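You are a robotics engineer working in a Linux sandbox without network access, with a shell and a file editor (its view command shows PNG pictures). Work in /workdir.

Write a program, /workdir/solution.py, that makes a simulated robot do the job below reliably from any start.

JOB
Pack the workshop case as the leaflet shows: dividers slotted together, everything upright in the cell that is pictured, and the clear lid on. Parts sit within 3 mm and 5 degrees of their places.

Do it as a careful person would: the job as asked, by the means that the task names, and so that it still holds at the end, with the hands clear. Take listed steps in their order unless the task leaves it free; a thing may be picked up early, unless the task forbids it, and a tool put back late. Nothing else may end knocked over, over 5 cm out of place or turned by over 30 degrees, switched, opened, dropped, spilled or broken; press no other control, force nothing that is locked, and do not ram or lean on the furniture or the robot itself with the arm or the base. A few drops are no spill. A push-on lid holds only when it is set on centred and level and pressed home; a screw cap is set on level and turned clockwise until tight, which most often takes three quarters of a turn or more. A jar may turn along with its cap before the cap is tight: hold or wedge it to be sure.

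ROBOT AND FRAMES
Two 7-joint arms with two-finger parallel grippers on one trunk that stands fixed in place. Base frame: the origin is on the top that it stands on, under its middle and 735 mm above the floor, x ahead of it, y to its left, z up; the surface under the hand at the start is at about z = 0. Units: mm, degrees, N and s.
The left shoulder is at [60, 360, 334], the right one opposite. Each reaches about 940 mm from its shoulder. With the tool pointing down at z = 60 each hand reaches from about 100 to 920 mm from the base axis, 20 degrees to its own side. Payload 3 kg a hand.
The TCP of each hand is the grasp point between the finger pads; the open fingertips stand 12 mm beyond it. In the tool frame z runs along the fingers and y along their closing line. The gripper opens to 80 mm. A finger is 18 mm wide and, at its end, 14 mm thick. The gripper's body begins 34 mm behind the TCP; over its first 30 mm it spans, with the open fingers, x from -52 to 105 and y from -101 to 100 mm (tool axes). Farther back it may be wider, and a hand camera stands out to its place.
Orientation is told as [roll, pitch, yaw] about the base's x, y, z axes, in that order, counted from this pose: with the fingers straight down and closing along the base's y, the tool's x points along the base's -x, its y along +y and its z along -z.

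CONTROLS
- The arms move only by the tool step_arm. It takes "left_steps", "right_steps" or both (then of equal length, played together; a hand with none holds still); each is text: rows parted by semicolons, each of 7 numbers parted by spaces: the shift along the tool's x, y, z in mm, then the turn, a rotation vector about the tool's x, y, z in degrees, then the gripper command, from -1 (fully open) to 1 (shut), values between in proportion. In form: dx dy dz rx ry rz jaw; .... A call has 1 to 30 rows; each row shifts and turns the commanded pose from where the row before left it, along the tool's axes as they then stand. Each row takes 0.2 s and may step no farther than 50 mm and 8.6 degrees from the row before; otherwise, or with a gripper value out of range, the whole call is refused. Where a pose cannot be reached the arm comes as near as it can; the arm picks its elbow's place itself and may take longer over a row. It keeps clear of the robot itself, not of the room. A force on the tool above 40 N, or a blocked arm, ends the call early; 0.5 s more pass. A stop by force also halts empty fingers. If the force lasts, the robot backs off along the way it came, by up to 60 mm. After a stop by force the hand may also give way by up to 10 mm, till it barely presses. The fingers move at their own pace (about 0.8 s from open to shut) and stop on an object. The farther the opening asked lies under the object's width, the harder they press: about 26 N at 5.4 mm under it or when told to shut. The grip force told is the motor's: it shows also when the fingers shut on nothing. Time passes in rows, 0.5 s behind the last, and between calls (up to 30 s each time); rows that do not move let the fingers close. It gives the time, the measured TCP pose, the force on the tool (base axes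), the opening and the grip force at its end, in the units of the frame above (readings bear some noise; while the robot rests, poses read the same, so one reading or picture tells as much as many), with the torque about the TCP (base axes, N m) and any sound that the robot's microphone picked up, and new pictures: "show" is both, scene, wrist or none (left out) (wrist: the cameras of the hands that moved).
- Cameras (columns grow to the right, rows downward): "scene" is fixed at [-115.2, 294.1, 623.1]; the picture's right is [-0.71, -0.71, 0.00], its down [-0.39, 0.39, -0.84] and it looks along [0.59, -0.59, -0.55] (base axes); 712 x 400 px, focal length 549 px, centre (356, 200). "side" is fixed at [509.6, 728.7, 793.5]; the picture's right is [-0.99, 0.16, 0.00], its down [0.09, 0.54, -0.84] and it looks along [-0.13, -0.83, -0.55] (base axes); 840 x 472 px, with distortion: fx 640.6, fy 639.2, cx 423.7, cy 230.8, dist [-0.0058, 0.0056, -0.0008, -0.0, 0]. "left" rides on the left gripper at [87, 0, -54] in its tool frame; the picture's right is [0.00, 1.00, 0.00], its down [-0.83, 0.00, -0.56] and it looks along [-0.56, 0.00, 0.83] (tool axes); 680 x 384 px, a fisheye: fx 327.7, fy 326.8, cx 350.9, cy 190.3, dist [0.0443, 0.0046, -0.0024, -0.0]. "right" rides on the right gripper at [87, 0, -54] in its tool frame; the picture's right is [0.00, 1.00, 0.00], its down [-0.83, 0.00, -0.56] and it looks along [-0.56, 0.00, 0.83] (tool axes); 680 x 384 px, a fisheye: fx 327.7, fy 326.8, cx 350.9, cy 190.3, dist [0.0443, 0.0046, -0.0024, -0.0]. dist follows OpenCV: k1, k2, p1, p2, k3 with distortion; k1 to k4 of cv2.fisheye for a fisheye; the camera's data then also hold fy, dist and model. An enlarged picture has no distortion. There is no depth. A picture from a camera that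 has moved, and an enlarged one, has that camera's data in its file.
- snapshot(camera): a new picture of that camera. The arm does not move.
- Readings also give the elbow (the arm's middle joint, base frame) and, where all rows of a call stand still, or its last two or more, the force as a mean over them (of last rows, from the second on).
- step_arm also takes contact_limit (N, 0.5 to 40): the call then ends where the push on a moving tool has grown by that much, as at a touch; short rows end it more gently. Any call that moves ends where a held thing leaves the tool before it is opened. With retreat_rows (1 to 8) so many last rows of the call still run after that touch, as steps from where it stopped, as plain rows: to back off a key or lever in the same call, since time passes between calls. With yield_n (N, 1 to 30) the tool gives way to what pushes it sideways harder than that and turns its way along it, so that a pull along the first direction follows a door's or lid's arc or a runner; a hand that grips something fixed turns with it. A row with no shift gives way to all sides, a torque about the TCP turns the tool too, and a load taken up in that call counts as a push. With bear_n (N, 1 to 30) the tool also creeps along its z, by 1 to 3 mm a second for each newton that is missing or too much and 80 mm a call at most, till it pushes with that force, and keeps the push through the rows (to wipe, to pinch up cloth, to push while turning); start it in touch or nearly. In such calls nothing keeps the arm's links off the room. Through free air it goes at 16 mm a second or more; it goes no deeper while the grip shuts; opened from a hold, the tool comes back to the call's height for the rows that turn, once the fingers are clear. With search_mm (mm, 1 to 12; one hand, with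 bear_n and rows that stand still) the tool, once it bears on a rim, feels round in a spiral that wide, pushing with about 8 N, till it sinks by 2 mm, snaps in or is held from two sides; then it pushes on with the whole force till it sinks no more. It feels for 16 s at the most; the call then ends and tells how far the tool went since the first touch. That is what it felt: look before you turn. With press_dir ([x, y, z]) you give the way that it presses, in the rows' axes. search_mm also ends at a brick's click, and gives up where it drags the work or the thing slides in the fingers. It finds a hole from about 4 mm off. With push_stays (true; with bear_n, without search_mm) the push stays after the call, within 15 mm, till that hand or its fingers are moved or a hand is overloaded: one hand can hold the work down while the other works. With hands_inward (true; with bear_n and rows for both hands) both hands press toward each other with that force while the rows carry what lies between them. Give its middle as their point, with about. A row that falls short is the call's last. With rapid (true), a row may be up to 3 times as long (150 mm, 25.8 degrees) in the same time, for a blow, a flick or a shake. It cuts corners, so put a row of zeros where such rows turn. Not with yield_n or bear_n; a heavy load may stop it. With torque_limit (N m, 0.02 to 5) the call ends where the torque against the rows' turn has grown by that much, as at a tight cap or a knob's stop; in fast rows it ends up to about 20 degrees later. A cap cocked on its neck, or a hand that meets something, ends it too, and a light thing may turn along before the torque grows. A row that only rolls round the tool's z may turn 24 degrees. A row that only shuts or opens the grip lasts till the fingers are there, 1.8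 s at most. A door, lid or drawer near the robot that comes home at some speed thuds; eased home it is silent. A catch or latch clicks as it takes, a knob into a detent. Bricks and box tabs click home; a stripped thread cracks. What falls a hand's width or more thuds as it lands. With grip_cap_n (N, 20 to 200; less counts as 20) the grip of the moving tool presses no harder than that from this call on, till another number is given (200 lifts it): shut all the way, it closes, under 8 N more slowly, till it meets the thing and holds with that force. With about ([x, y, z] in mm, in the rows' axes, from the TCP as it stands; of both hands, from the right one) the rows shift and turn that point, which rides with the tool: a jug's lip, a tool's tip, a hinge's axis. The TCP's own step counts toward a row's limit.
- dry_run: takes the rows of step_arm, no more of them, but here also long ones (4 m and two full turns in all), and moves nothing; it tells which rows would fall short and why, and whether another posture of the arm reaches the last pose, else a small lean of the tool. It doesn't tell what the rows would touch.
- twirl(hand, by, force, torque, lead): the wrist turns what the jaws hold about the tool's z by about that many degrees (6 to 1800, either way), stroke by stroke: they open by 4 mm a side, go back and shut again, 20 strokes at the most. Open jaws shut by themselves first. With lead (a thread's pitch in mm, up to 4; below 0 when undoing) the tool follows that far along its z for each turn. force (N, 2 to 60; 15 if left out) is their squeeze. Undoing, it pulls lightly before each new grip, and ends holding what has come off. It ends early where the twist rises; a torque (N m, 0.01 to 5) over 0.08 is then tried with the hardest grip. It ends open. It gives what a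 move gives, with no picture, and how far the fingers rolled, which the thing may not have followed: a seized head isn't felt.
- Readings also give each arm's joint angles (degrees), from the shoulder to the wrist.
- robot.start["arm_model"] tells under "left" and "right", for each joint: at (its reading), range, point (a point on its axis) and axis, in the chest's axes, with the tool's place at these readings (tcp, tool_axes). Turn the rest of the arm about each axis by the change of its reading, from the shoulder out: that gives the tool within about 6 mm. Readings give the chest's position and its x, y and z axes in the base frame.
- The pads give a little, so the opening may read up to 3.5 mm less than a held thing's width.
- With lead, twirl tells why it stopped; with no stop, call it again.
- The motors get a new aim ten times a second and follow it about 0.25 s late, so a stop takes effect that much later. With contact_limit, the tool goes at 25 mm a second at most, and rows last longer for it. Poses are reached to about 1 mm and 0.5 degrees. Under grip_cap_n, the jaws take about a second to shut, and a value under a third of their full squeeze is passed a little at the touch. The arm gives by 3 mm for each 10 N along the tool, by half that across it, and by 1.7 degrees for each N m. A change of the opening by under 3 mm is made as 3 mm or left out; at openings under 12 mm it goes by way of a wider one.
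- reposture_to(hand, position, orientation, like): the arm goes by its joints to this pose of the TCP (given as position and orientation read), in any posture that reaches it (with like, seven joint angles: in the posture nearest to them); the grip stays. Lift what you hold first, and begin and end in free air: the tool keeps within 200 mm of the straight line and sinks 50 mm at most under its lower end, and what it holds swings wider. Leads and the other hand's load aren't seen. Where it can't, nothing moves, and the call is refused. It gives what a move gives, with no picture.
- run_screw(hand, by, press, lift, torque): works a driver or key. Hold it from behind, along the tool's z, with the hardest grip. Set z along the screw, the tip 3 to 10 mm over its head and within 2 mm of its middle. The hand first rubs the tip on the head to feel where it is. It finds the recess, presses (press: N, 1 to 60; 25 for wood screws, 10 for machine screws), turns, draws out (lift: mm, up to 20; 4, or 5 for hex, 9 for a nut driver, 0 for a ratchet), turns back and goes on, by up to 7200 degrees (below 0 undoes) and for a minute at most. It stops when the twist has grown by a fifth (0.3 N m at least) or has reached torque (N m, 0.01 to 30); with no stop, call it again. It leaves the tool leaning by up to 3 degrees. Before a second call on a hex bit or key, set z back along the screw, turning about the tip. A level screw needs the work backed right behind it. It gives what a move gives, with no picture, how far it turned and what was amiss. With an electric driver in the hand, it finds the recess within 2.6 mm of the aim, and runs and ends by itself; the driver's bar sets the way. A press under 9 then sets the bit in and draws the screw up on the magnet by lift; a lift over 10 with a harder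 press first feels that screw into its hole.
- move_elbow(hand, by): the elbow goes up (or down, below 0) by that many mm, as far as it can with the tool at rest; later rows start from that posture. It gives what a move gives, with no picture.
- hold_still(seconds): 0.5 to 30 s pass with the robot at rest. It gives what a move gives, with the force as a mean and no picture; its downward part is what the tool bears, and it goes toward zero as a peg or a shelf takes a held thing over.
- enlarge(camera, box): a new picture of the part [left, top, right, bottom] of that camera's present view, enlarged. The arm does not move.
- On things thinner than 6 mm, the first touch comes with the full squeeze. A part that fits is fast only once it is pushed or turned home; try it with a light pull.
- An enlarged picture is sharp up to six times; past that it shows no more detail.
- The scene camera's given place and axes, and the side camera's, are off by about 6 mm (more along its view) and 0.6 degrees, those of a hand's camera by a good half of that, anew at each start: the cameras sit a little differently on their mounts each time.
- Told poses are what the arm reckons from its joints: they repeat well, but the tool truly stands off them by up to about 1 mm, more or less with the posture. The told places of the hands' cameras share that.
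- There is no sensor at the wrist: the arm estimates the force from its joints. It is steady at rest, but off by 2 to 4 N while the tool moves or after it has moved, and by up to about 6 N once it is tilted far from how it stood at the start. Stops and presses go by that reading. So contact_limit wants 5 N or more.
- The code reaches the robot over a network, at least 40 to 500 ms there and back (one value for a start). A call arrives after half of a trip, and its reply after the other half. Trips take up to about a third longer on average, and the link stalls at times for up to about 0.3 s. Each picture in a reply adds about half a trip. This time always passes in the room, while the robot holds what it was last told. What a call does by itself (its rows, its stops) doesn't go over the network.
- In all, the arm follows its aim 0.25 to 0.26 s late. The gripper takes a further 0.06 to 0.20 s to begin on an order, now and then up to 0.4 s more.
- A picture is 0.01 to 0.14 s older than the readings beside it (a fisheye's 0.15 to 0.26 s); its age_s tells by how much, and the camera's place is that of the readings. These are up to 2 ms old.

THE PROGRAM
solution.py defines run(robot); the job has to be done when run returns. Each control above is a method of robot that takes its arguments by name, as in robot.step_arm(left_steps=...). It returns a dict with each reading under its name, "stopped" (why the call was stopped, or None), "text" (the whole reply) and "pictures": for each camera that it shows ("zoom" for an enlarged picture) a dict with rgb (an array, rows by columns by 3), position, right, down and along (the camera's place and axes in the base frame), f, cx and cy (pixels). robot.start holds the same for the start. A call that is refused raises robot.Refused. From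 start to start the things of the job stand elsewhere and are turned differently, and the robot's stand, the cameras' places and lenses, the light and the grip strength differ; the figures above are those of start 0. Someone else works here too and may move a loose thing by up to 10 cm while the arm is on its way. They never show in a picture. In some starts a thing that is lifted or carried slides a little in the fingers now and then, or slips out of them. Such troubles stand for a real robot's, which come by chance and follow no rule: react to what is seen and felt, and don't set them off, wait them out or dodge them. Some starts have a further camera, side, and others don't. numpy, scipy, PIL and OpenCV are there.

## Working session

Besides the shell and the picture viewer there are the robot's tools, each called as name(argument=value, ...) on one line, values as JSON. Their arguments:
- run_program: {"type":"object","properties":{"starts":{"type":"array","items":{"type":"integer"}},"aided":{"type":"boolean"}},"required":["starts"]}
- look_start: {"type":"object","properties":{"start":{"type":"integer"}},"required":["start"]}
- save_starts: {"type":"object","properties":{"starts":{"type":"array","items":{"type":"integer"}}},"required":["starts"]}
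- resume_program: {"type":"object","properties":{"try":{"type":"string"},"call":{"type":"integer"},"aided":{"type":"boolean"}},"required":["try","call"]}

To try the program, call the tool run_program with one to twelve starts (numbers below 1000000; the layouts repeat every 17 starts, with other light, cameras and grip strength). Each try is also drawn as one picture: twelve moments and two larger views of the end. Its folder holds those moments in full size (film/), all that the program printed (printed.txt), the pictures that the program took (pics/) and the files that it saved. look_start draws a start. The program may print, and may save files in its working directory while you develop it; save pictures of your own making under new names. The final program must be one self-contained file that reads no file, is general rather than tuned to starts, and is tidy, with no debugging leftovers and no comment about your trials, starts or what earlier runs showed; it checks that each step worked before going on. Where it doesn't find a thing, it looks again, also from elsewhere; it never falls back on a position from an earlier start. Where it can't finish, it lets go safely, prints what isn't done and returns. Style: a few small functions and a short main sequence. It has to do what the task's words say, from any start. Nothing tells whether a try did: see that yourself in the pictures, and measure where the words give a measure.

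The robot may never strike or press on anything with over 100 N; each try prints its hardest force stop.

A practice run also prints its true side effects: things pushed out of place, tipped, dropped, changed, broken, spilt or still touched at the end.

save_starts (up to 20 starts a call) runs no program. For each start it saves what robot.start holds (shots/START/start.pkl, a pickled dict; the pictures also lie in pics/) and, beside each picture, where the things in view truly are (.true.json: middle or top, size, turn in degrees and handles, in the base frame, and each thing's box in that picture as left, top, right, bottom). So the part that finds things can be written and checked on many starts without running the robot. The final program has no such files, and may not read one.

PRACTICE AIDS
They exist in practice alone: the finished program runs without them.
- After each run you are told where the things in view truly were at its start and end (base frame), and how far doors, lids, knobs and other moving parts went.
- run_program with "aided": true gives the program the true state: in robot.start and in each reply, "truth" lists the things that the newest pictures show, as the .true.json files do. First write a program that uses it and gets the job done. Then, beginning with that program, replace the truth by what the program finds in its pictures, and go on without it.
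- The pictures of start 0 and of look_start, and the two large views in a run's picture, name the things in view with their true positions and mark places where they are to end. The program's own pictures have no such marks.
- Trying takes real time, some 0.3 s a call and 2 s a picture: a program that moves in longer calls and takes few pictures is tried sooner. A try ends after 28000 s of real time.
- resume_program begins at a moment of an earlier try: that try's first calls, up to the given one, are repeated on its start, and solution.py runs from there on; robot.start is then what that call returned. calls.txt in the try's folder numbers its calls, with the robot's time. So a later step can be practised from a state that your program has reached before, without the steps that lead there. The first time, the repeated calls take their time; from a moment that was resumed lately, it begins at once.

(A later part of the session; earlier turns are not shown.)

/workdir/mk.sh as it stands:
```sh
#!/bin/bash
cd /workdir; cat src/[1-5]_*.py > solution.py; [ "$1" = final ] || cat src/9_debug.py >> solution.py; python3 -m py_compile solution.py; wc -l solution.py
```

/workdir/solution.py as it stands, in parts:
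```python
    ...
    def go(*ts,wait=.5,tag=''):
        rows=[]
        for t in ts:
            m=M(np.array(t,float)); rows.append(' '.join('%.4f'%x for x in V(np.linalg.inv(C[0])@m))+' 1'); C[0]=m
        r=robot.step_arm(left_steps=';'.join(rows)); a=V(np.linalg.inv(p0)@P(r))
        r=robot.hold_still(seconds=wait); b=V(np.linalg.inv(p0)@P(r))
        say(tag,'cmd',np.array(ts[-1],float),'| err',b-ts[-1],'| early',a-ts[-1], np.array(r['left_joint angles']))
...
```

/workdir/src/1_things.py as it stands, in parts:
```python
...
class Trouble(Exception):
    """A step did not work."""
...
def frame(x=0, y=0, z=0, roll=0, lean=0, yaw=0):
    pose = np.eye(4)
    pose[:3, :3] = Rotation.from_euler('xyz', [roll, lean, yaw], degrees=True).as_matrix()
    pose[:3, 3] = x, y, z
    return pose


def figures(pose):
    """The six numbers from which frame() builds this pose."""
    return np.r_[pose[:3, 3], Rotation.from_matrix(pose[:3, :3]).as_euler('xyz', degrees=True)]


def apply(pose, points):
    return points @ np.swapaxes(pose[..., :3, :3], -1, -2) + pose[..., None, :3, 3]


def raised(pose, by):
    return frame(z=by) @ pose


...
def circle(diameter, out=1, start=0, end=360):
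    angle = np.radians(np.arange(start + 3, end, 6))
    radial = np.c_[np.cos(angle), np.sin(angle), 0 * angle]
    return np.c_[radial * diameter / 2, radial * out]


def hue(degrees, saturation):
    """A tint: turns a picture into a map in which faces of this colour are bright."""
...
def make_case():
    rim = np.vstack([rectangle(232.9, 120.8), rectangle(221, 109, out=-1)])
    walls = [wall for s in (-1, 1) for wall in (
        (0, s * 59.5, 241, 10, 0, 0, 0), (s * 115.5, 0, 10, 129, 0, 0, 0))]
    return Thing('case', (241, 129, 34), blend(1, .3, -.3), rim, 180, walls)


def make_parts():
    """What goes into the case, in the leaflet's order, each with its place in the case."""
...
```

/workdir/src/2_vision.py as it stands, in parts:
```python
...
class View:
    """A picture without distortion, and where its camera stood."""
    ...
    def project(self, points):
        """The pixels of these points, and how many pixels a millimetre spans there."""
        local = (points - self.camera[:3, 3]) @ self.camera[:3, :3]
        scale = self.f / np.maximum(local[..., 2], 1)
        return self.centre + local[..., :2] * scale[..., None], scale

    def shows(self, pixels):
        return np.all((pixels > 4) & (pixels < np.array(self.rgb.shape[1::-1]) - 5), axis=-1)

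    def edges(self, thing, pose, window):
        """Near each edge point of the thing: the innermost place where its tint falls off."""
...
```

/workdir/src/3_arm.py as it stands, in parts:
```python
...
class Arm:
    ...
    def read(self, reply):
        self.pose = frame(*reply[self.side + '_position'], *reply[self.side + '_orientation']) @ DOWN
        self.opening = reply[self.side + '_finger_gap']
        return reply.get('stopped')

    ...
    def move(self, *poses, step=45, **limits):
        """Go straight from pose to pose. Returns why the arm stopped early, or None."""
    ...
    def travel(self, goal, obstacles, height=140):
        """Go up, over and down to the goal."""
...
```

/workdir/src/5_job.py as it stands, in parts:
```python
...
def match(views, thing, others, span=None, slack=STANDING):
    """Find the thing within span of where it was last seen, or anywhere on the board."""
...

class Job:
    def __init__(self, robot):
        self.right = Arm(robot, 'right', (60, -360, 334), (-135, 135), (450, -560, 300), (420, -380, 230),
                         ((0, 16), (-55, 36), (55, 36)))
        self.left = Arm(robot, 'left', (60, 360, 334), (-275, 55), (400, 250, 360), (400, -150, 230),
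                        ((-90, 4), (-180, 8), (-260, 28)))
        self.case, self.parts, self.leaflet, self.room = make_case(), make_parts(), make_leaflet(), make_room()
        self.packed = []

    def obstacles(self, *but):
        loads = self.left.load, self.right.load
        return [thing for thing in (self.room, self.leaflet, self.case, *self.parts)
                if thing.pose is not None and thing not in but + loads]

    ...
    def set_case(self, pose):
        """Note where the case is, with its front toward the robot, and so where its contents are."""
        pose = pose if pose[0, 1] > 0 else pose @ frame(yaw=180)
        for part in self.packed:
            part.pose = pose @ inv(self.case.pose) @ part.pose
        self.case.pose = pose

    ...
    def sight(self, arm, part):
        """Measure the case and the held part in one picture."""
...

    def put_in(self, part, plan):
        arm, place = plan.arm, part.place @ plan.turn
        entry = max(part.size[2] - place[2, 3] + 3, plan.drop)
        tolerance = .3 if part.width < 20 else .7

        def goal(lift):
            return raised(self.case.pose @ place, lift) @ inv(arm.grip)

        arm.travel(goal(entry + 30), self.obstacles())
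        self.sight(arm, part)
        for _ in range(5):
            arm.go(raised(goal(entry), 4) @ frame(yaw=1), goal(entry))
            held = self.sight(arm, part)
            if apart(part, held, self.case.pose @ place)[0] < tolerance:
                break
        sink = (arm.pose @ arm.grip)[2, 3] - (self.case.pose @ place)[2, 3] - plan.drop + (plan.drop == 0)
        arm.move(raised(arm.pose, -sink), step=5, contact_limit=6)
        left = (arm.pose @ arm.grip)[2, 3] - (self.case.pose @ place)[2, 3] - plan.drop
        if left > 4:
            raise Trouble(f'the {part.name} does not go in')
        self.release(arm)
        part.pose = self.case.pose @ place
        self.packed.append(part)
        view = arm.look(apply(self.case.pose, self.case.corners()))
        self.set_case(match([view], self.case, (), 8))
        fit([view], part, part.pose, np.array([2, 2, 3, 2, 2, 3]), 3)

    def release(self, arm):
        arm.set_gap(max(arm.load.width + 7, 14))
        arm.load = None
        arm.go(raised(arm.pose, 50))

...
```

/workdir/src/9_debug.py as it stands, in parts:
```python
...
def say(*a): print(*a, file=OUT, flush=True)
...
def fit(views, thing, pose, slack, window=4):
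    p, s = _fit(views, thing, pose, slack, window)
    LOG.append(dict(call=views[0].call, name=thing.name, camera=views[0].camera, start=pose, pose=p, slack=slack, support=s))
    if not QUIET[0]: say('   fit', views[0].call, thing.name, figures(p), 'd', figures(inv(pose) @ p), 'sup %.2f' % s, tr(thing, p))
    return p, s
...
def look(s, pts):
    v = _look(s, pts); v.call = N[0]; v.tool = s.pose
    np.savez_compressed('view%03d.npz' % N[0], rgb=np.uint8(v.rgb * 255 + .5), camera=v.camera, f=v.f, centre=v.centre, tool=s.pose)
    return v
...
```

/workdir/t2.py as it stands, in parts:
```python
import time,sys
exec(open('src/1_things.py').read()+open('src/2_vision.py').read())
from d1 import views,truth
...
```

```bash
cd /workdir && cat runs/014_start6/log.txt
```

```text
A cmd [0. 0. 0. 0. 0. 0.] | err [ 0.49 -0.1   0.45  0.07  0.    0.1 ] | early [0.44 0.1  0.65 0.07 0.   0.1 ] [  23.2   72.    62.5   86.7  -72.2   49.5 -167.4]
A cmd [0. 0. 0. 0. 0. 0.] | err [ 0.07  0.1  -0.6  -0.07 -0.4  -0.1 ] | early [ 0.01  0.2  -0.41 -0.15 -0.4  -0.19] [  23.2   71.9   62.5   86.6  -71.8   50.  -167.5]
A cmd [0. 0. 0. 0. 0. 0.] | err [ 0.1  -0.2  -0.7  -0.07 -0.3  -0.1 ] | early [ 0.07 -0.2  -0.6  -0.07 -0.3  -0.1 ] [  23.3   71.7   62.5   86.7  -71.7   49.9 -167.5]
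A cmd [0. 0. 0. 0. 0. 0.] | err [ 0.43  0.5   0.33  0.03 -0.3  -0.1 ] | early [ 0.37  0.7   0.52  0.03 -0.3  -0.1 ] [  23.5   71.8   62.3   86.6  -71.7   49.8 -167.4]
A2 cmd [0.3 0.  0.  0.  0.  0.2] | err [ 0.26  0.4  -0.15 -0.08 -0.3   0.09] | early [ 0.41  0.3  -0.32 -0.08 -0.3   0.09] [  23.4   71.7   62.3   86.6  -71.6   49.7 -167.9]
A2 cmd [0. 0. 0. 0. 0. 0.] | err [ 0.63  0.4  -0.03  0.13 -0.2  -0.1 ] | early [ 0.58  0.6   0.16  0.13 -0.3  -0.1 ] [  23.5   71.6   62.2   86.7  -71.6   49.6 -167.4]
A2 cmd [0.3 0.  0.  0.  0.  0.2] | err [ 0.61  0.4  -0.26  0.02 -0.2   0.09] | early [ 0.58  0.5  -0.17  0.02 -0.2   0.09] [  23.5   71.5   62.2   86.6  -71.5   49.5 -167.8]
A2 cmd [0. 0. 0. 0. 0. 0.] | err [ 0.52  0.3   0.36  0.13 -0.1  -0.1 ] | early [ 0.34  0.5   0.62  0.05 -0.1  -0.19] [  23.1   72.3   63.    86.7  -72.8   50.1 -167.1]
B cmd [0. 0. 0. 0. 0. 0.] | err [-0.03  0.3   0.1   0.15 -0.2  -0.19] | early [-0.11  0.5   0.38  0.18 -0.3  -0.29] [  23.1   72.    62.7   86.8  -72.4   50.  -167. ]
B cmd [0. 0. 0. 0. 0. 0.] | err [ 0.32  0.7  -0.01 -0.23 -0.1   0.1 ] | early [ 0.23  0.6   0.27 -0.23 -0.1   0.1 ] [  23.1   72.    62.6   86.8  -71.9   49.6 -167.6]
B cmd [0. 0. 0. 0. 0. 0.] | err [ 0.3  0.4  0.4  0.1 -0.1  0. ] | early [ 0.15  0.5   0.56  0.1  -0.1   0.  ] [  23.4   71.6   62.1   86.8  -71.9   49.4 -167.3]
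C cmd [0.3 0.2 0.  0.  0.  0.1] | err [-0.24  0.3  -0.19 -0.05 -0.2   0.09] | early [-0.26  0.3  -0.51 -0.15 -0.2   0.09] [  23.1   72.2   62.9   86.7  -72.3   50.  -167.6]
C cmd [0.6 0.4 0.  0.  0.  0.2] | err [ 0.32  0.1   0.05  0.1  -0.3  -0.2 ] | early [ 0.34  0.3   0.37  0.1  -0.3  -0.2 ] [  23.4   71.9   62.5   86.5  -72.1   49.9 -167.3]
C cmd [0.9 0.6 0.  0.  0.  0.3] | err [ 0.63  0.5   0.12 -0.01 -0.3   0.09] | early [ 0.54  0.8   0.41 -0.11 -0.4   0.09] [  23.6   71.8   62.3   86.4  -71.6   49.9 -167.9]
C cmd [1.2 0.8 0.  0.  0.  0.4] | err [ 0.45  0.5   0.05  0.04 -0.2   0.18] | early [ 0.4   0.7   0.25  0.04 -0.3   0.18] [  23.7   71.5   62.    86.5  -71.4   49.5 -168. ]
C cmd [1.5 1.  0.  0.  0.  0.5] | err [ 0.25  0.4   0.08 -0.06  0.    0.08] | early [ 0.29  0.6   0.3  -0.14 -0.   -0.02] [  23.2   72.3   63.    86.5  -72.5   50.  -167.9]
C cmd [1.8 1.2 0.  0.  0.  0.6] | err [-0.25  0.4   0.03 -0.06 -0.1  -0.02] | early [-0.2   0.5   0.25 -0.16 -0.1  -0.02] [  23.3   72.1   62.7   86.6  -72.1   49.8 -167.9]
D cmd [0. 0. 0. 0. 0. 0.] | err [ 0.56  0.4  -0.15  0.07 -0.1   0.1 ] | early [ 0.47  0.3  -0.18  0.07 -0.1   0.1 ] [  23.2   72.    62.6   86.7  -72.2   49.7 -167.4]
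D cmd [0. 0. 0. 0. 0. 0.] | err [ 0.56  0.4  -0.15  0.07 -0.1   0.1 ] | early [ 0.56  0.4  -0.15  0.07 -0.1   0.1 ] [  23.2   72.    62.6   86.7  -72.2   49.7 -167.4]
D cmd [0. 0. 0. 0. 0. 0.] | err [ 0.56  0.4  -0.15  0.07 -0.1   0.1 ] | early [ 0.56  0.4  -0.15  0.07 -0.1   0.1 ] [  23.2   72.    62.6   86.7  -72.2   49.7 -167.4]
E cmd [0.   0.25 0.   0.   0.   0.  ] | err [ 0.56  0.15 -0.15  0.07 -0.1   0.1 ] | early [ 0.56  0.15 -0.15  0.07 -0.1   0.1 ] [  23.2   72.    62.6   86.7  -72.2   49.7 -167.4]
E cmd [0.  0.5 0.  0.  0.  0. ] | err [ 0.56 -0.1  -0.15  0.07 -0.1   0.1 ] | early [ 0.56 -0.1  -0.15  0.07 -0.1   0.1 ] [  23.2   72.    62.6   86.7  -72.2   49.7 -167.4]
E cmd [0.   0.75 0.   0.   0.   0.  ] | err [ 0.07 -0.05  0.12  0.07 -0.1   0.1 ] | early [-0.07 -0.05 -0.12  0.07 -0.1   0.1 ] [  23.2   71.9   62.5   86.9  -72.2   49.6 -167.3]
E cmd [0. 1. 0. 0. 0. 0.] | err [ 0.07 -0.3   0.12  0.07 -0.1   0.1 ] | early [ 0.07 -0.2   0.12  0.07 -0.1   0.1 ] [  23.2   71.9   62.5   86.9  -72.2   49.6 -167.3]
E cmd [0.   1.25 0.   0.   0.   0.  ] | err [ 0.07 -0.45  0.12  0.07 -0.1   0.1 ] | early [ 0.07 -0.55  0.12  0.07 -0.1   0.1 ] [  23.2   71.9   62.5   86.9  -72.2   49.6 -167.3]
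E cmd [0.  1.5 0.  0.  0.  0. ] | err [ 0.07 -0.7   0.12  0.07 -0.1   0.1 ] | early [ 0.07 -0.7   0.12  0.07 -0.1   0.1 ] [  23.2   71.9   62.5   86.9  -72.2   49.6 -167.3]
E cmd [0.   1.75 0.   0.   0.   0.  ] | err [ 0.07 -1.05  0.12  0.07 -0.1   0.1 ] | early [ 0.07 -0.95  0.12  0.07 -0.1   0.1 ] [  23.2   71.9   62.5   86.9  -72.2   49.6 -167.3]
E cmd [0. 2. 0. 0. 0. 0.] | err [ 0.59 -0.3   0.48  0.07 -0.1   0.1 ] | early [ 0.57 -0.2   0.58  0.07 -0.1   0.1 ] [  23.3   71.9   62.5   86.8  -72.2   49.6 -167.2]
F cmd [0.   1.75 0.   0.   0.   0.  ] | err [ 0.59 -0.05  0.48  0.07 -0.1   0.1 ] | early [ 0.59 -0.05  0.48  0.07 -0.1   0.1 ] [  23.3   71.9   62.5   86.8  -72.2   49.6 -167.2]
F cmd [0.  1.5 0.  0.  0.  0. ] | err [ 0.59  0.2   0.48  0.07 -0.1   0.1 ] | early [ 0.59  0.2   0.48  0.07 -0.1   0.1 ] [  23.3   71.9   62.5   86.8  -72.2   49.6 -167.2]
F cmd [0.   1.25 0.   0.   0.   0.  ] | err [ 0.02 -0.35  0.32  0.07 -0.1   0.1 ] | early [-0.08 -0.35  0.29  0.07 -0.1   0.1 ] [  23.2   71.9   62.5   86.9  -72.2   49.6 -167.3]
F cmd [0. 1. 0. 0. 0. 0.] | err [ 0.02 -0.1   0.32  0.07 -0.1   0.1 ] | early [ 0.02 -0.1   0.32  0.07 -0.1   0.1 ] [  23.2   71.9   62.5   86.9  -72.2   49.6 -167.3]
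F cmd [0.   0.75 0.   0.   0.   0.  ] | err [ 0.02  0.25  0.32  0.07 -0.1   0.1 ] | early [ 0.02  0.15  0.32  0.07 -0.1   0.1 ] [  23.2   71.9   62.5   86.9  -72.2   49.6 -167.3]
F cmd [0.  0.5 0.  0.  0.  0. ] | err [ 0.02  0.5   0.32  0.07 -0.1   0.1 ] | early [ 0.02  0.4   0.32  0.07 -0.1   0.1 ] [  23.2   71.9   62.5   86.9  -72.2   49.6 -167.3]
F cmd [0.   0.25 0.   0.   0.   0.  ] | err [ 0.02  0.75  0.32  0.07 -0.1   0.1 ] | early [ 0.02  0.65  0.32  0.07 -0.1   0.1 ] [  23.2   71.9   62.5   86.9  -72.2   49.6 -167.3]
F cmd [0. 0. 0. 0. 0. 0.] | err [ 0.02  0.9   0.32  0.07 -0.1   0.1 ] | early [ 0.02  0.9   0.32  0.07 -0.1   0.1 ] [  23.2   71.9   62.5   86.9  -72.2   49.6 -167.3]
```

```bash
cd /workdir && python3 - <<'EOF'
s=open('src/5_job.py').read()
a=s.index("    def put_in(self, part, plan):"); b=s.index("    def release(self, arm):")
s=s[:a]+'''    def put_in(self, part, plan):
        arm, place = plan.arm, part.place @ plan.turn
        entry = max(part.size[2] - place[2, 3], plan.drop)

        def goal(lift):
            return raised(self.case.pose @ place, lift) @ inv(arm.grip)

        arm.travel(goal(entry + 30), self.obstacles())
        for _ in range(4):
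            self.sight(arm, part)
            arm.go(goal(entry + 6))
            self.sight(arm, part)
            if (slot_in if part.width < 5 else lower_in)(arm, self.case.pose @ place, entry, plan.drop):
                break
            arm.go(goal(entry + 20))
        else:
            raise Trouble(f'the {part.name} does not go in')
        self.release(arm)
        part.pose = self.case.pose @ place
        self.packed.append(part)
        view = arm.look(apply(self.case.pose, self.case.corners()))
        self.set_case(match([view], self.case, (), 8))
        fit([view], part, part.pose, np.array([2, 2, 3, 2, 2, 3]), 3)

'''+s[b:]
a=s.index("class Job:")
s=s[:a]+'''def slot_in(arm, seat, entry, _):
    """Set a divider on the rim beside its grooves, sweep it across them end by end, and press it home."""
    def goal(along, across, lift):
        return seat @ frame(along, across, lift) @ inv(arm.grip)

    arm.go(goal(1.5, -2.5, entry + 3))
    arm.move(goal(1.5, -2.5, entry - 6), step=1, contact_limit=6)
    rim = (inv(seat) @ arm.pose @ arm.grip)[2, 3]
    corners = [(1.5, 2.5), (-1.5, 2.5), (-1.5, -2.5), (1.5, -2.5)] * 2
    arm.move(goal(1.5, -2.5, rim - 1), *[goal(*corner, rim - 2 - k // 2) for k, corner in enumerate(corners[:-1])],
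             goal(0, 0, rim - 6), step=1)
    for _ in range(2):
        arm.move(goal(0, 0, rim - entry - 4), step=2.5, contact_limit=8)
        sunk = rim - (inv(seat) @ arm.pose @ arm.grip)[2, 3]
        note('rim', rim, 'sunk', sunk)
        if sunk > entry - 2.5:
            return True
        arm.move(*[goal(x, y / 2, rim - sunk - 1 - k / 2) for k, (x, y) in enumerate(corners)], step=1)
    return False


def lower_in(arm, seat, entry, drop):
    """Lower a part to its seat, or as near to it as the fingers get."""
    arm.move(*[raised(seat, lift) @ inv(arm.grip) for lift in (entry + 2, drop if drop else -3)],
             step=3, contact_limit=6)
    note('left', figures(inv(seat) @ arm.pose @ arm.grip))
    return (arm.pose @ arm.grip)[2, 3] - seat[2, 3] < drop + 3


'''+s[a:]
open('src/5_job.py','w').write(s)
s=open('src/9_debug.py').read()
s=s.replace("TN = {","def note(*a): say('   note', *[round(x, 1) if isinstance(x, float) else x for x in a])\nTN = {",1)
open('src/9_debug.py','w').write(s)
EOF
./mk.sh
```

```text
805 solution.py
```

run_program(starts=[6], aided=true)

```text
start 6: the program ran to its end; ended at 307 s after 192 calls; force stops 0; side effects: case pink is still touched; picture: runs/015_start6/film.png
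truly, at the start (base frame, mm): workshop case middle [307.0, -370.0, 25.0], turned -90.0 degrees; long divider middle [402.0, -205.0, 22.0], turned 0.0 degrees; short divider middle [457.0, -155.0, 22.0], turned 0.0 degrees; short divider middle [457.0, -105.0, 22.0], turned 0.0 degrees; short divider middle [322.0, -155.0, 22.0], turned 0.0 degrees; pink note cube middle [492.0, -550.0, 31.0], turned -90.0 degrees; yellow note cube middle [327.0, -632.0, 31.0], turned -90.0 degrees; green note cube middle [242.0, -550.0, 31.0], turned -90.0 degrees; blue note cube middle [492.0, -632.0, 31.0], turned -90.0 degrees; pin tub middle [409.0, -632.0, 31.0], turned -90.0 degrees; timer middle [327.0, -550.0, 28.0], turned -90.0 degrees; magnet tub middle [232.0, -102.0, 31.0], turned -90.0 degrees; red sticker roll middle [409.0, -550.0, 19.0], turned -90.0 degrees; green sticker roll middle [242.0, -632.0, 19.0], turned -90.0 degrees; clear lid middle [467.0, -370.0, 37.0], turned -90.0 degrees; blue ink cartridge middle [487.0, 15.0, 60.0], turned -90.0 degrees
truly, at the end (base frame, mm): workshop case middle [305.0, -369.0, 25.0], turned -90.0 degrees; long divider middle [305.0, -369.0, 28.0], turned -90.0 degrees; short divider middle [306.0, -369.0, 28.0], turned 0.0 degrees; short divider middle [306.0, -425.0, 28.0], turned 0.0 degrees; short divider middle [305.0, -313.0, 28.0], turned 0.0 degrees; pink note cube middle [333.0, -305.0, 86.0], turned -89.0 degrees; yellow note cube middle [327.0, -632.0, 31.0], turned -90.0 degrees; green note cube middle [242.0, -550.0, 31.0], turned -90.0 degrees; blue note cube middle [492.0, -632.0, 31.0], turned -90.0 degrees; pin tub middle [409.0, -632.0, 31.0], turned -90.0 degrees; timer middle [327.0, -550.0, 28.0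], turned -90.0 degrees; magnet tub middle [232.0, -102.0, 31.0], turned -90.0 degrees; red sticker roll middle [409.0, -550.0, 19.0], turned -90.0 degrees; green sticker roll middle [242.0, -632.0, 19.0], turned -90.0 degrees; clear lid middle [467.0, -370.0, 37.0], turned -90.0 degrees; green work board middle [367.0, -370.0, 9.0], turned -90.0 degrees
the pink cube is not where it was
something is in the way of the pink cube
EXC   try: r = old(s, *a, **k)
             ~~~^^^^^^^^^^^^
  File "solution.py", line 673, in put_in
    raise Trouble(f'the {part.name} does not go in')
<run_path>.Trouble: the pink cube does not go in
```

```bash
cd /workdir && sed -n '/^pick/,$p' runs/015_start6/log.txt | cut -c1-200 | grep -v "^  File\|^    "
```

```text
pick [call 32 t 72] long divider left yaw -180 lean 16 off [-28.   0.] twist 0 turn 0 drop 0.0
   fit 35 long divider [ 402.25 -204.81   35.67   -0.      0.01    0.09] d [-0.    0.28  0.22 -0.    0.01  0.26] sup 0.97 TRUE [402.0, -205.0] top 36.0 yaw 0.0 tilt 0
put_in [call 40 t 84] long divider left yaw -180 lean 16 off [-28.   0.] twist 0 turn 0 drop 0.0
   fit 43 case [ 307.4  -369.77   42.24   -0.02    0.03  -89.89] d [-0.21 -0.12 -0.32 -0.02  0.03 -0.4 ] sup 0.90 TRUE [307.0, -370.0] top 42.0 yaw -90.0 tilt 0
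   fit 43 long divider [ 306.95 -369.66  100.78   -0.     -0.07  -90.31] d [-0.69  0.29 -0.03 -0.    0.01  0.1 ] sup 0.81 TRUE [306.0, -370.0] top 102.0 yaw -90.0 tilt 0
   -> rel [-0.14 -0.47 58.54  0.02 -0.1  -0.42] gap 2.2
   fit 46 case [ 307.25 -369.78   41.99   -0.11    0.02  -89.92] d [ 0.   -0.15 -0.25 -0.11  0.02 -0.03] sup 0.89 TRUE [307.0, -370.0] top 42.0 yaw -90.0 tilt 0
   fit 46 long divider [ 307.25 -370.06   76.3    -0.      0.02  -89.78] d [ 1.1  -0.44  0.07 -0.   -0.01  0.03] sup 0.74 TRUE [307.0, -370.0] top 77.0 yaw -90.0 tilt 0
   -> rel [ 0.27 -0.07 34.31  0.11  0.    0.14] gap 2.2
   !stop call 48 stopped in row 8 (left hand): the force on the tool changed by as much as was asked; the commanded pose now li
   !stop call 51 stopped in row 11 (left hand): the force on the tool changed by as much as was asked; the commanded pose now l
   note rim 27.1 sunk 27.4
release [call 51 t 107] left gap 2.2
   fit 56 case [ 307.6  -369.96   41.91   -0.06   -0.02  -89.75] d [ 0.19  0.35 -0.07 -0.06 -0.02  0.16] sup 0.89 TRUE [308.0, -370.0] top 42.0 yaw -90.0 tilt 0
   fit 56 long divider [ 307.83 -369.49   41.79   -0.04   -0.5   -89.77] d [-0.48  0.23 -0.12  0.02 -0.48 -0.02] sup 0.97 TRUE [308.0, -370.0] top 42.0 yaw -90.0 tilt 0
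pick [call 56 t 112] short divider right yaw -0 lean 16 off [24.  0.] twist 0 turn 0 drop 0.0
   fit 60 short divider [ 322.88 -154.95   35.85   -0.     -0.     -0.14] d [-0.09 -0.05  0.04 -0.   -0.    0.05] sup 1.00 TRUE [322.0, -155.0] top 36.0 yaw 0.0 tilt 0
put_in [call 65 t 130] short divider right yaw -0 lean 16 off [24.  0.] twist 0 turn 0 drop 0.0
   fit 68 case [ 308.14 -370.15   42.15   -0.03    0.04  -90.01] d [ 0.18 -0.47  0.24 -0.03  0.04 -0.26] sup 0.91 TRUE [308.0, -370.0] top 42.0 yaw -90.0 tilt 0
   fit 68 short divider [ 308.42 -314.1    99.44   -0.29   -0.     -0.02] d [-0.06 -0.22 -0.01 -0.   -0.   -0.36] sup 0.83 TRUE [308.0, -314.0] top 100.0 yaw 0.0 tilt 0
   -> rel [ 0.25  0.09 57.25 -0.33 -0.03 -0.  ] gap 2.2
   fit 71 case [ 308.16 -370.26   41.93    0.01    0.05  -90.04] d [ 0.11  0.02 -0.22  0.01  0.05 -0.03] sup 0.89 TRUE [308.0, -370.0] top 42.0 yaw -90.0 tilt 0
   fit 71 short divider [ 308.41 -314.32   75.93    0.19   -0.      0.12] d [ 0.08  0.02 -0.01 -0.    0.    0.07] sup 0.82 TRUE [307.0, -314.0] top 76.0 yaw 0.0 tilt 0
   -> rel [ 0.21 -0.03 33.95  0.14  0.    0.16] gap 2.2
   !stop call 73 stopped in row 6 (right hand): the force on the tool changed by as much as was asked; the commanded pose now l
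   !stop call 76 stopped in row 11 (right hand): the force on the tool changed by as much as was asked; the commanded pose now 
   note rim 27.8 sunk 28.0
release [call 76 t 151] right gap 2.2
   fit 81 case [ 306.89 -369.76   42.11   -0.02    0.07  -90.49] d [-0.49 -0.28  0.18 -0.02  0.07  0.21] sup 0.91 TRUE [306.0, -370.0] top 42.0 yaw -90.0 tilt 0
   fit 81 short divider [ 308.21 -313.42   44.36    0.08   -0.79   -0.41] d [ 0.84  0.35  2.18  0.   -0.81  0.08] sup 0.99 TRUE [307.0, -313.0] top 42.0 yaw 0.0 tilt 0
pick [call 81 t 155] short divider right yaw -0 lean 16 off [24.  0.] twist 0 turn 0 drop 0.0
   fit 84 short divider [ 457.93 -154.93   35.63   -0.      0.01   -0.16] d [ 0.33  0.36 -0.05 -0.    0.01  0.04] sup 1.00 TRUE [457.0, -155.0] top 36.0 yaw 0.0 tilt 0
put_in [call 89 t 165] short divider right yaw -0 lean 16 off [24.  0.] twist 0 turn 0 drop 0.0
   fit 92 case [ 307.09 -369.56   42.1    -0.03    0.05  -90.5 ] d [-0.2   0.2  -0.01 -0.03  0.05 -0.  ] sup 0.91 TRUE [306.0, -370.0] top 42.0 yaw -90.0 tilt 0
   fit 92 short divider [ 307.53 -369.81   99.52   -0.      0.     -0.27] d [-0.11 -0.02 -0.01  0.   -0.   -0.12] sup 0.72 TRUE [307.0, -370.0] top 100.0 yaw 0.0 tilt 0
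   -> rel [ 0.41 -0.19 57.41 -0.05 -0.03  0.22] gap 2.4
   fit 95 case [ 307.1  -369.49   42.1    -0.02    0.06  -90.53] d [-0.07  0.01 -0.   -0.02  0.06 -0.03] sup 0.90 TRUE [306.0, -370.0] top 42.0 yaw -90.0 tilt 0
   fit 95 short divider [ 306.68 -369.25   76.21   -0.      0.     -0.72] d [-0.15 -0.06 -0.01  0.   -0.    0.05] sup 0.85 TRUE [306.0, -369.0] top 77.0 yaw -1.0 tilt 0
   -> rel [-0.44  0.27 34.11 -0.06 -0.02 -0.19] gap 2.4
   !stop call 97 stopped in row 6 (right hand): the force on the tool changed by as much as was asked; the commanded pose now l
   !stop call 100 stopped in row 11 (right hand): the force on the tool changed by as much as was asked; the commanded pose now 
   note rim 27.7 sunk 28.4
release [call 100 t 188] right gap 2.4
   fit 105 case [ 306.69 -369.04   41.97   -0.02    0.04  -90.17] d [ 0.55 -0.41 -0.13 -0.02  0.04  0.36] sup 0.92 TRUE [306.0, -369.0] top 42.0 yaw -90.0 tilt 0
   fit 105 short divider [ 307.6  -369.09   44.03    0.04   -0.74   -0.17] d [ 0.91 -0.04  2.06  0.   -0.76  0.  ] sup 1.00 TRUE [307.0, -369.0] top 42.0 yaw 0.0 tilt 0
pick [call 105 t 192] short divider right yaw -0 lean 16 off [24.  0.] twist 0 turn 0 drop 0.0
   fit 108 short divider [ 458.09 -105.06   35.82    0.     -0.01   -0.15] d [ 0.37  0.25  0.1   0.   -0.01  0.01] sup 1.00 TRUE [457.0, -105.0] top 36.0 yaw 0.0 tilt 0
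put_in [call 113 t 202] short divider right yaw -0 lean 16 off [24.  0.] twist 0 turn 0 drop 0.0
   fit 116 case [ 306.88 -368.99   42.2    -0.05    0.08  -90.16] d [-0.05  0.19  0.23 -0.05  0.08  0.01] sup 0.91 TRUE [306.0, -369.0] top 42.0 yaw -90.0 tilt 0
   fit 116 short divider [ 306.16 -425.06   99.08    0.29   -0.11   -0.3 ] d [-0.33  0.15  0.   -0.   -0.   -0.07] sup 0.74 TRUE [305.0, -425.0] top 100.0 yaw 0.0 tilt 0
   -> rel [-0.62  0.01 56.96  0.21 -0.16 -0.14] gap 2.2
   search case [ 306.88 -368.99  -90.16] 0.57
   fit 119 case [ 306.87 -369.1    42.04    0.03    0.05  -90.18] d [ 0.11 -0.01 -0.16  0.03  0.05 -0.02] sup 0.89 TRUE [306.0, -369.0] top 42.0 yaw -90.0 tilt 0
   fit 119 short divider [ 306.9  -425.21   75.95   -0.      0.29   -0.22] d [-0.07  0.03 -0.   -0.    0.    0.09] sup 0.77 TRUE [306.0, -425.0] top 77.0 yaw 0.0 tilt 0
   -> rel [ 0.23 -0.08 33.96 -0.05  0.33 -0.04] gap 2.2
   !stop call 121 stopped in row 6 (right hand): the force on the tool changed by as much as was asked; the commanded pose now l
   !stop call 124 stopped in row 11 (right hand): the force on the tool changed by as much as was asked; the commanded pose now 
   note rim 27.7 sunk 27.9
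release [call 124 t 225] right gap 2.2
   fit 129 case [ 306.16 -369.14   42.18   -0.01    0.05  -90.02] d [ 0.04  0.29  0.14 -0.01  0.05  0.17] sup 0.92 TRUE [305.0, -369.0] top 42.0 yaw -90.0 tilt 0
   fit 129 short divider [ 306.61 -424.9    41.5     0.06    0.54   -0.11] d [ 0.47  0.24 -0.62  0.    0.52 -0.1 ] sup 1.00 TRUE [306.0, -425.0] top 42.0 yaw 0.0 tilt 0
pick [call 129 t 229] pink cube right yaw 0 lean 16 off [0. 0.] twist 0 turn 90 drop 0.0
   search pink cube [ 504.53 -540.7    -7.59] 0.02
   fit 132 pink cube [ 506.24 -541.68   53.97    0.      0.    -11.41] d [ 1.82 -0.74  0.02  0.    0.   -3.82] sup 0.09 TRUE [470.0, -529.0] top 54.0 yaw -88.0 tilt 0
   TROUBLE in pick the pink cube is not where it was
survey [call 132 t 233]
pick [call 141 t 244] pink cube right yaw 1 lean 16 off [0. 0.] twist 0 turn 90 drop 0.0
   fit 144 pink cube [ 471.02 -528.88   52.94    0.03    0.05    1.35] d [ 0.98 -0.27 -0.97  0.03  0.05  0.18] sup 0.77 TRUE [470.0, -529.0] top 54.0 yaw -88.0 tilt 0
   !stop call 146 stopped in row 5 (right hand): the force on the tool changed by as much as was asked; the commanded pose now l
   TROUBLE in pick something is in the way of the pink cube
survey [call 146 t 254]
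pick [call 155 t 265] pink cube right yaw 91 lean 20 off [0. 0.] twist 7 turn 90 drop 0.0
   fit 158 pink cube [ 470.01 -528.17   52.94    0.06   -0.04    1.28] d [-0.42 -0.56  0.06  0.06 -0.04 -0.09] sup 1.00 TRUE [470.0, -529.0] top 54.0 yaw -88.0 tilt 0
put_in [call 163 t 278] pink cube right yaw 91 lean 20 off [0. 0.] twist 7 turn 90 drop 0.0
   search case [ 305.54 -368.01  -90.02] 0.58
   fit 166 case [ 305.33 -368.49   42.1    -0.08    0.06  -89.98] d [ 0.49 -0.21 -0.27 -0.08  0.06  0.04] sup 0.81 TRUE [305.0, -369.0] top 42.0 yaw -90.0 tilt 0
   fit 166 pink cube [ 334.83 -283.01  119.56    0.23   -0.05   -0.89] d [ 0.5   2.21  0.21 -0.13  0.18 -0.64] sup 0.69 TRUE [334.0, -288.0] top 121.0 yaw -90.0 tilt 0
   -> rel [-1.55  1.42 59.42  0.17 -0.13 89.09] gap 49.5
   search case [ 305.33 -365.49  -89.98] 0.47
   fit 169 case [ 305.47 -366.2    42.11   -0.05    0.04  -89.98] d [ 0.71  0.14  0.01 -0.05  0.04 -0.  ] sup 0.71 TRUE [305.0, -369.0] top 42.0 yaw -90.0 tilt 0
   fit 169 pink cube [ 333.43 -281.87   93.8    -0.63    0.42    0.06] d [ 0.46  2.44 -0.35 -0.55  0.01  0.02] sup 0.77 TRUE [333.0, -289.0] top 95.0 yaw -89.0 tilt 0
   -> rel [-0.35 -0.05 33.66 -0.67  0.37 90.04] gap 49.5
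   !stop call 170 stopped in row 5 (right hand): the force on the tool changed by as much as was asked; the commanded pose now l
   note left [ 0.18  0.39 27.14  0.24 -0.28  0.08]
   search case [ 305.47 -368.2   -89.98] 0.55
   fit 173 case [ 305.2  -368.45   42.14   -0.06    0.04  -90.  ] d [ 0.25 -0.26  0.03 -0.06  0.04 -0.02] sup 0.78 TRUE [305.0, -369.0] top 42.0 yaw -90.0 tilt 0
   fit 173 pink cube [ 332.87 -280.05  108.26   -0.35   -0.23    0.17] d [-0.57  2.09  0.32 -0.22 -0.19  0.04] sup 0.80 TRUE [333.0, -290.0] top 109.0 yaw -89.0 tilt 1
   -> rel [-4.45 -0.4  48.08 -0.39 -0.29 90.16] gap 49.5
   search case [ 305.2  -366.45  -90.  ] 0.49
   fit 176 case [ 305.35 -368.66   42.02   -0.08    0.05  -89.99] d [ 2.21  0.15 -0.12 -0.08  0.05  0.01] sup 0.74 TRUE [305.0, -369.0] top 42.0 yaw -90.0 tilt 0
   fit 176 pink cube [ 333.43 -282.02   94.04   -0.35   -0.11    0.56] d [ 0.08  2.62 -0.59 -0.5  -0.17  0.39] sup 0.80 TRUE [333.0, -294.0] top 96.0 yaw -89.0 tilt 1
   -> rel [-2.68  0.02 33.99 -0.4  -0.19 90.55] gap 49.5
   !stop call 177 stopped in row 5 (right hand): the force on the tool changed by as much as was asked; the commanded pose now l
   note left [ 0.56  0.28 27.04 -0.1  -0.09 -0.29]
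   search case [ 305.35 -368.66  -89.99] 0.53
   fit 180 case [ 305.33 -368.48   42.16   -0.1     0.02  -89.99] d [-0.18 -0.02  0.14 -0.1   0.02  0.  ] sup 0.76 TRUE [305.0, -369.0] top 42.0 yaw -90.0 tilt 0
   fit 180 pink cube [ 332.53 -284.49  107.83   -0.24    0.25    0.4 ] d [-0.01  1.11  0.03 -0.29 -0.02  0.08] sup 0.79 TRUE [332.0, -297.0] top 110.0 yaw -89.0 tilt 2
   -> rel [-0.01 -0.89 47.68 -0.26  0.16 90.39] gap 49.5
   search case [ 305.33 -365.48  -89.99] 0.48
   fit 183 case [ 305.37 -368.46   42.07   -0.04    0.03  -89.99] d [ 2.98  0.04 -0.09 -0.04  0.03 -0.  ] sup 0.73 TRUE [305.0, -369.0] top 42.0 yaw -90.0 tilt 0
   fit 183 pink cube [ 333.52 -280.62   94.14   -0.43   -0.01   -0.09] d [-0.04  3.26 -0.23 -0.39  0.12  0.08] sup 0.77 TRUE [333.0, -297.0] top 96.0 yaw -90.0 tilt 2
   -> rel [-3.86  0.13 34.03 -0.46 -0.04 89.9 ] gap 49.5
   !stop call 184 stopped in row 5 (right hand): the force on the tool changed by as much as was asked; the commanded pose now l
   note left [ 0.74  0.17 27.01 -0.16  0.05 -0.13]
   search case [ 305.37 -368.46  -89.99] 0.54
   fit 187 case [ 305.38 -368.58   41.84   -0.08    0.03  -89.99] d [ 0.12  0.02 -0.23 -0.08  0.03  0.  ] sup 0.75 TRUE [305.0, -369.0] top 42.0 yaw -90.0 tilt 0
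   fit 187 pink cube [ 332.6  -282.4   107.91   -0.1     0.31   -0.08] d [ 0.09  2.09  0.13 -0.28  0.12 -0.02] sup 0.75 TRUE [332.0, -300.0] top 110.0 yaw -90.0 tilt 2
   -> rel [-2.21 -0.87 48.07 -0.13  0.22 89.91] gap 49.5
   search case [ 305.38 -367.58  -89.99] 0.51
   fit 190 case [ 305.5  -368.59   42.15   -0.08   -0.    -89.97] d [ 1.01  0.11  0.31 -0.08 -0.    0.02] sup 0.72 TRUE [305.0, -369.0] top 42.0 yaw -90.0 tilt 0
   fit 190 pink cube [ 333.55 -283.08   93.95   -0.22    0.03   -0.28] d [ 0.25  2.11  0.07 -0.32  0.2  -0.25] sup 0.61 TRUE [333.0, -303.0] top 96.0 yaw -90.0 tilt 2
   -> rel [-1.49  0.03 33.84 -0.22 -0.04 89.69] gap 49.5
   !stop call 191 stopped in row 5 (right hand): the force on the tool changed by as much as was asked; the commanded pose now l
   note left [ 0.29  0.31 27.23  0.08  0.15  0.13]
   TROUBLE in put_in the pink cube does not go in
Traceback (most recent call last):
<run_path>.Trouble: the pink cube does not go in

END t 307.1 calls 192 real 353
```

```bash
cd /workdir && grep -A1 "^survey" runs/015_start6/log.txt | cut -c1-520; cat > ov.py <<'EOF'
"""ov.py run out call... : views with fitted outlines"""
import sys, pickle, numpy as np, cv2, glob
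exec(open('src/1_things.py').read() + open('src/2_vision.py').read())
run = glob.glob('runs/%s*' % sys.argv[1])[0]; log = pickle.load(open(run + '/log.pkl', 'rb'))
things = {t.name: t for t in [make_case()] + make_parts()}
def load(run, c):
    d = np.load('%s/view%03d.npz' % (run, c)); v = View.__new__(View)
    v.camera, v.f, v.centre, v.rgb, v.tool = d['camera'], float(d['f']), d['centre'], np.float32(d['rgb']) / 255, d['tool']; return v
ims = []
for c in map(int, sys.argv[3:]):
    v = load(run, c); im = np.uint8((v.rgb / max(v.rgb.mean() * 2.2, .3)).clip(0, 1) ** .8 * 255).copy()
    for r in log:
        if r['call'] == c:
            for p in v.project(apply(r['pose'], things[r['name']].edges[:, :3]))[0]:
                if v.shows(p): cv2.circle(im, (int(p[0] + .5), int(p[1] + .5)), 1, (255, 0, 0) if r['name'] == 'case' else (0, 255, 0), -1)
    cv2.putText(im, str(c), (5, 20), 0, .7, (255, 255, 0), 2); ims.append(im)
n = 1 if len(ims) == 1 else 2 if len(ims) < 5 else 3 if len(ims) < 10 else 4
while len(ims) % n: ims.append(ims[0] * 0)
im = np.vstack([np.hstack(ims[i:i + n]) for i in range(0, len(ims), n)])
if n > 2: im = cv2.resize(im, None, fx=2.1 / n, fy=2.1 / n, interpolation=cv2.INTER_AREA)
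cv2.imwrite(sys.argv[2], im[..., ::-1])
EOF
python3 ov.py 015 v/a.png 144 158 166 169
```

```text
survey [call 13 t 24]
    leaflet [ 544. -372.    0.]; case [ 307.5 -370.   -90.2]; long div [ 402.3 -205.1   -0.2]; short di [ 323.  -154.9   -0.2]; short di [ 457.6 -155.3   -0.2]; short di [ 457.7 -105.3   -0.2]; pink cub [ 492.5 -549.7    0. ]; yellow c [ 328.3 -631.4   -0.5]; green cu [ 242.9 -548.6    0.2]; blue cub [ 492.4 -631.9   -0.4]; timer [ 327.4 -549.8  -89.9]; pin tub [ 408.9 -631.4    0. ]; red roll [ 409.2 -549.9   -0. ]; magnet t [ 233.4 -101.8   -0. ]; green ro [ 242.8 -631.1   -0. ]; lid [ 467.2 -370.4   89.8]
--
survey [call 132 t 233]
    leaflet [ 544. -372.    0.]; case [ 305.7 -369.1  -90. ]; pink cub [ 470.  -528.6    1.2]; yellow c [ 326.9 -631.2   -0.2]; green cu [ 243.  -548.6    0.3]; blue cub [ 492.3 -631.8   -0.3]; timer [ 327.5 -549.7  -90.1]; pin tub [ 408.9 -631.3    0. ]; red roll [ 409.5 -549.7   -0. ]; magnet t [ 233.4 -101.8   -0. ]; green ro [ 243.  -630.9   -0. ]; lid [ 467.4 -370.2   89.9]
--
survey [call 146 t 254]
    leaflet [ 544. -372.    0.]; case [ 305.5 -369.   -90. ]; pink cub [ 470.4 -528.6    1.4]; yellow c [ 327.1 -631.3   -0.1]; green cu [ 242.9 -548.4    0.2]; blue cub [ 492.5 -631.8   -0.2]; timer [ 327.6 -549.7  -89.9]; pin tub [ 409.1 -631.3    0. ]; red roll [ 409.6 -549.8   -0. ]; magnet t [ 233.4 -101.7   -0. ]; green ro [ 243.2 -630.8   -0. ]; lid [ 467.3 -370.2   89.9]
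```

View /workdir/v/a.png

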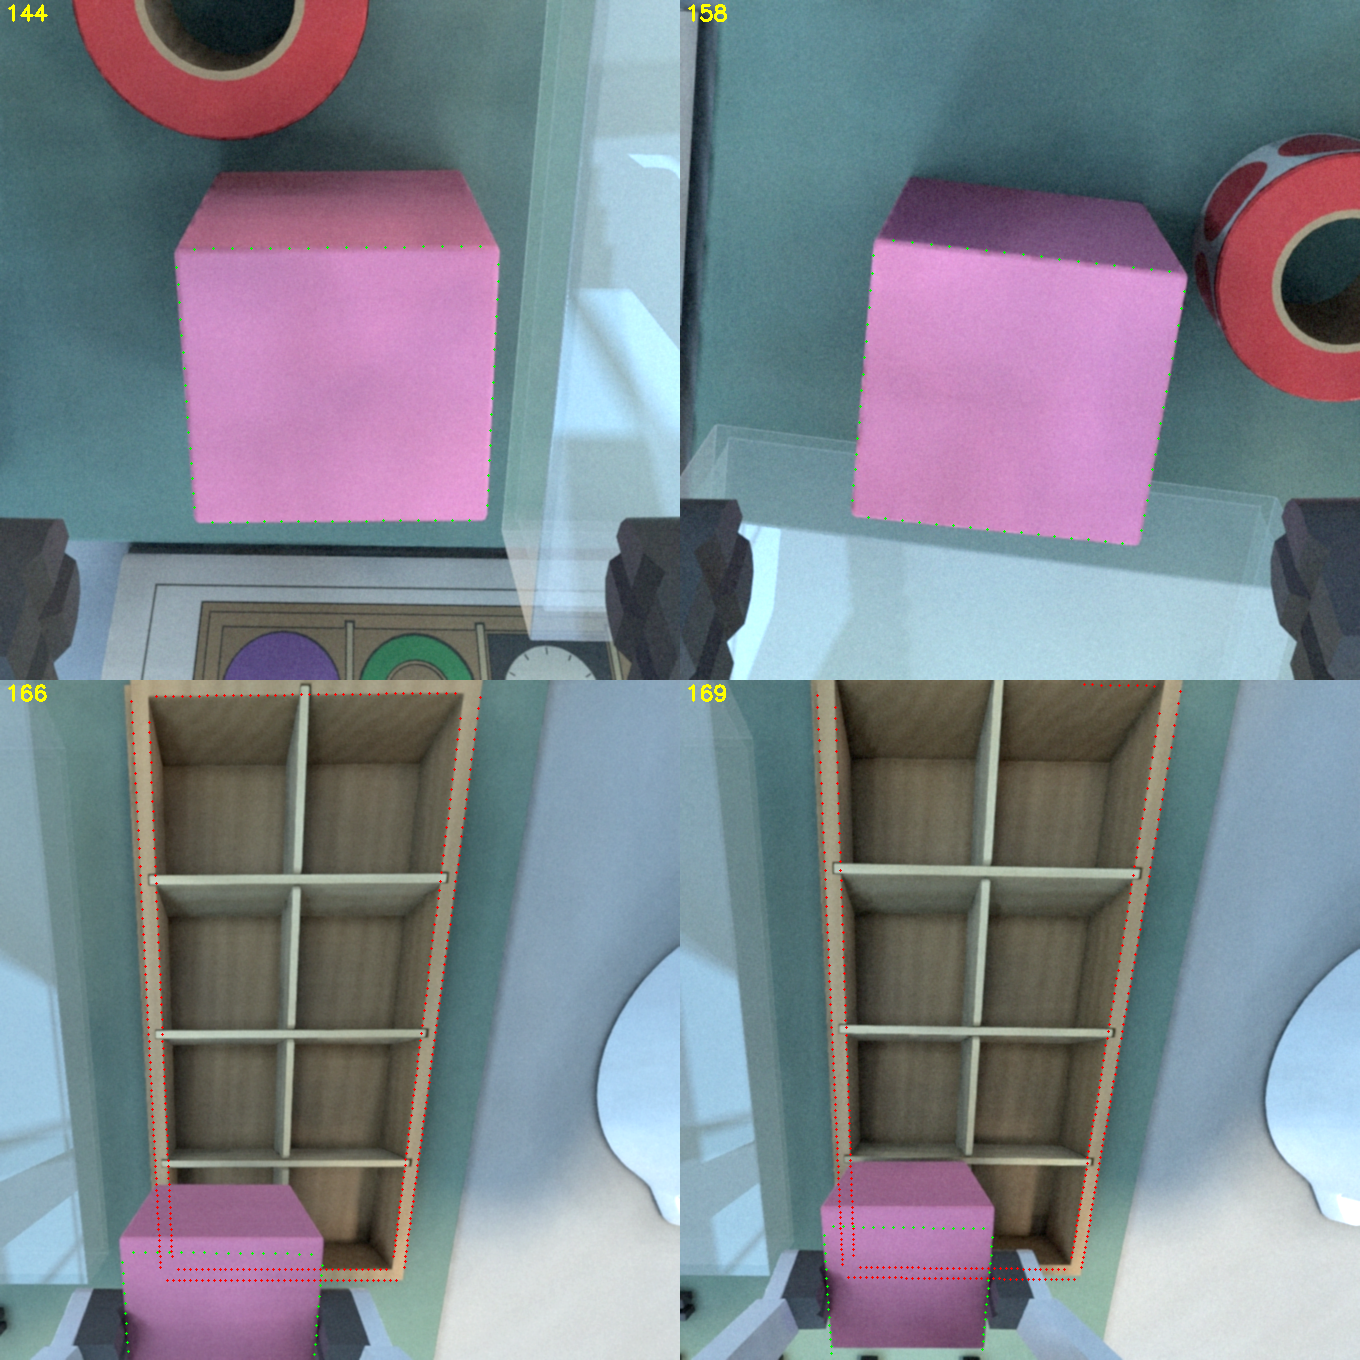

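```bash
cd /workdir && python3 - <<'EOF'
import numpy as np, cv2
exec(open('src/1_things.py').read())
np.set_printoptions(precision=3,suppress=True,linewidth=200)
d=np.load('runs/015_start6/view166.npz'); rgb=np.float32(d['rgb'])/255
t=hue(320,.3)(rgb); hsv=cv2.cvtColor(rgb,cv2.COLOR_RGB2HSV)
for y in range(548,580,2): print(y, rgb[y,215:218].mean(0), hsv[y,215:218].mean(0), t[y,215:218].mean())
EOF
```

```text
548 [0.356 0.221 0.322] [315.143   0.379   0.356] 0.35555556
550 [0.356 0.221 0.322] [315.16    0.379   0.356] 0.35555556
552 [0.361 0.222 0.323] [316.405   0.384   0.361] 0.36078432
554 [0.361 0.22  0.325] [315.      0.391   0.361] 0.36078432
556 [0.393 0.237 0.352] [315.994   0.399   0.393] 0.39346406
558 [0.467 0.29  0.425] [314.237   0.378   0.467] 0.46666667
560 [0.476 0.298 0.455] [307.075   0.374   0.476] 0.475817
562 [0.488 0.316 0.475] [304.569   0.351   0.488] 0.43769154
564 [0.476 0.31  0.468] [302.835   0.349   0.476] 0.36825153
566 [0.478 0.308 0.468] [303.7     0.355   0.478] 0.39969024
568 [0.478 0.307 0.469] [303.203   0.358   0.478] 0.38285363
570 [0.472 0.311 0.473] [299.524   0.343   0.473] 0.25426188
572 [0.461 0.299 0.461] [300.012   0.353   0.463] 0.2648101
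574 [0.468 0.302 0.465] [300.952   0.355   0.468] 0.29916075
576 [0.469 0.307 0.464] [301.94    0.345   0.469] 0.33321926
578 [0.468 0.302 0.463] [301.883   0.355   0.468] 0.33042952
```

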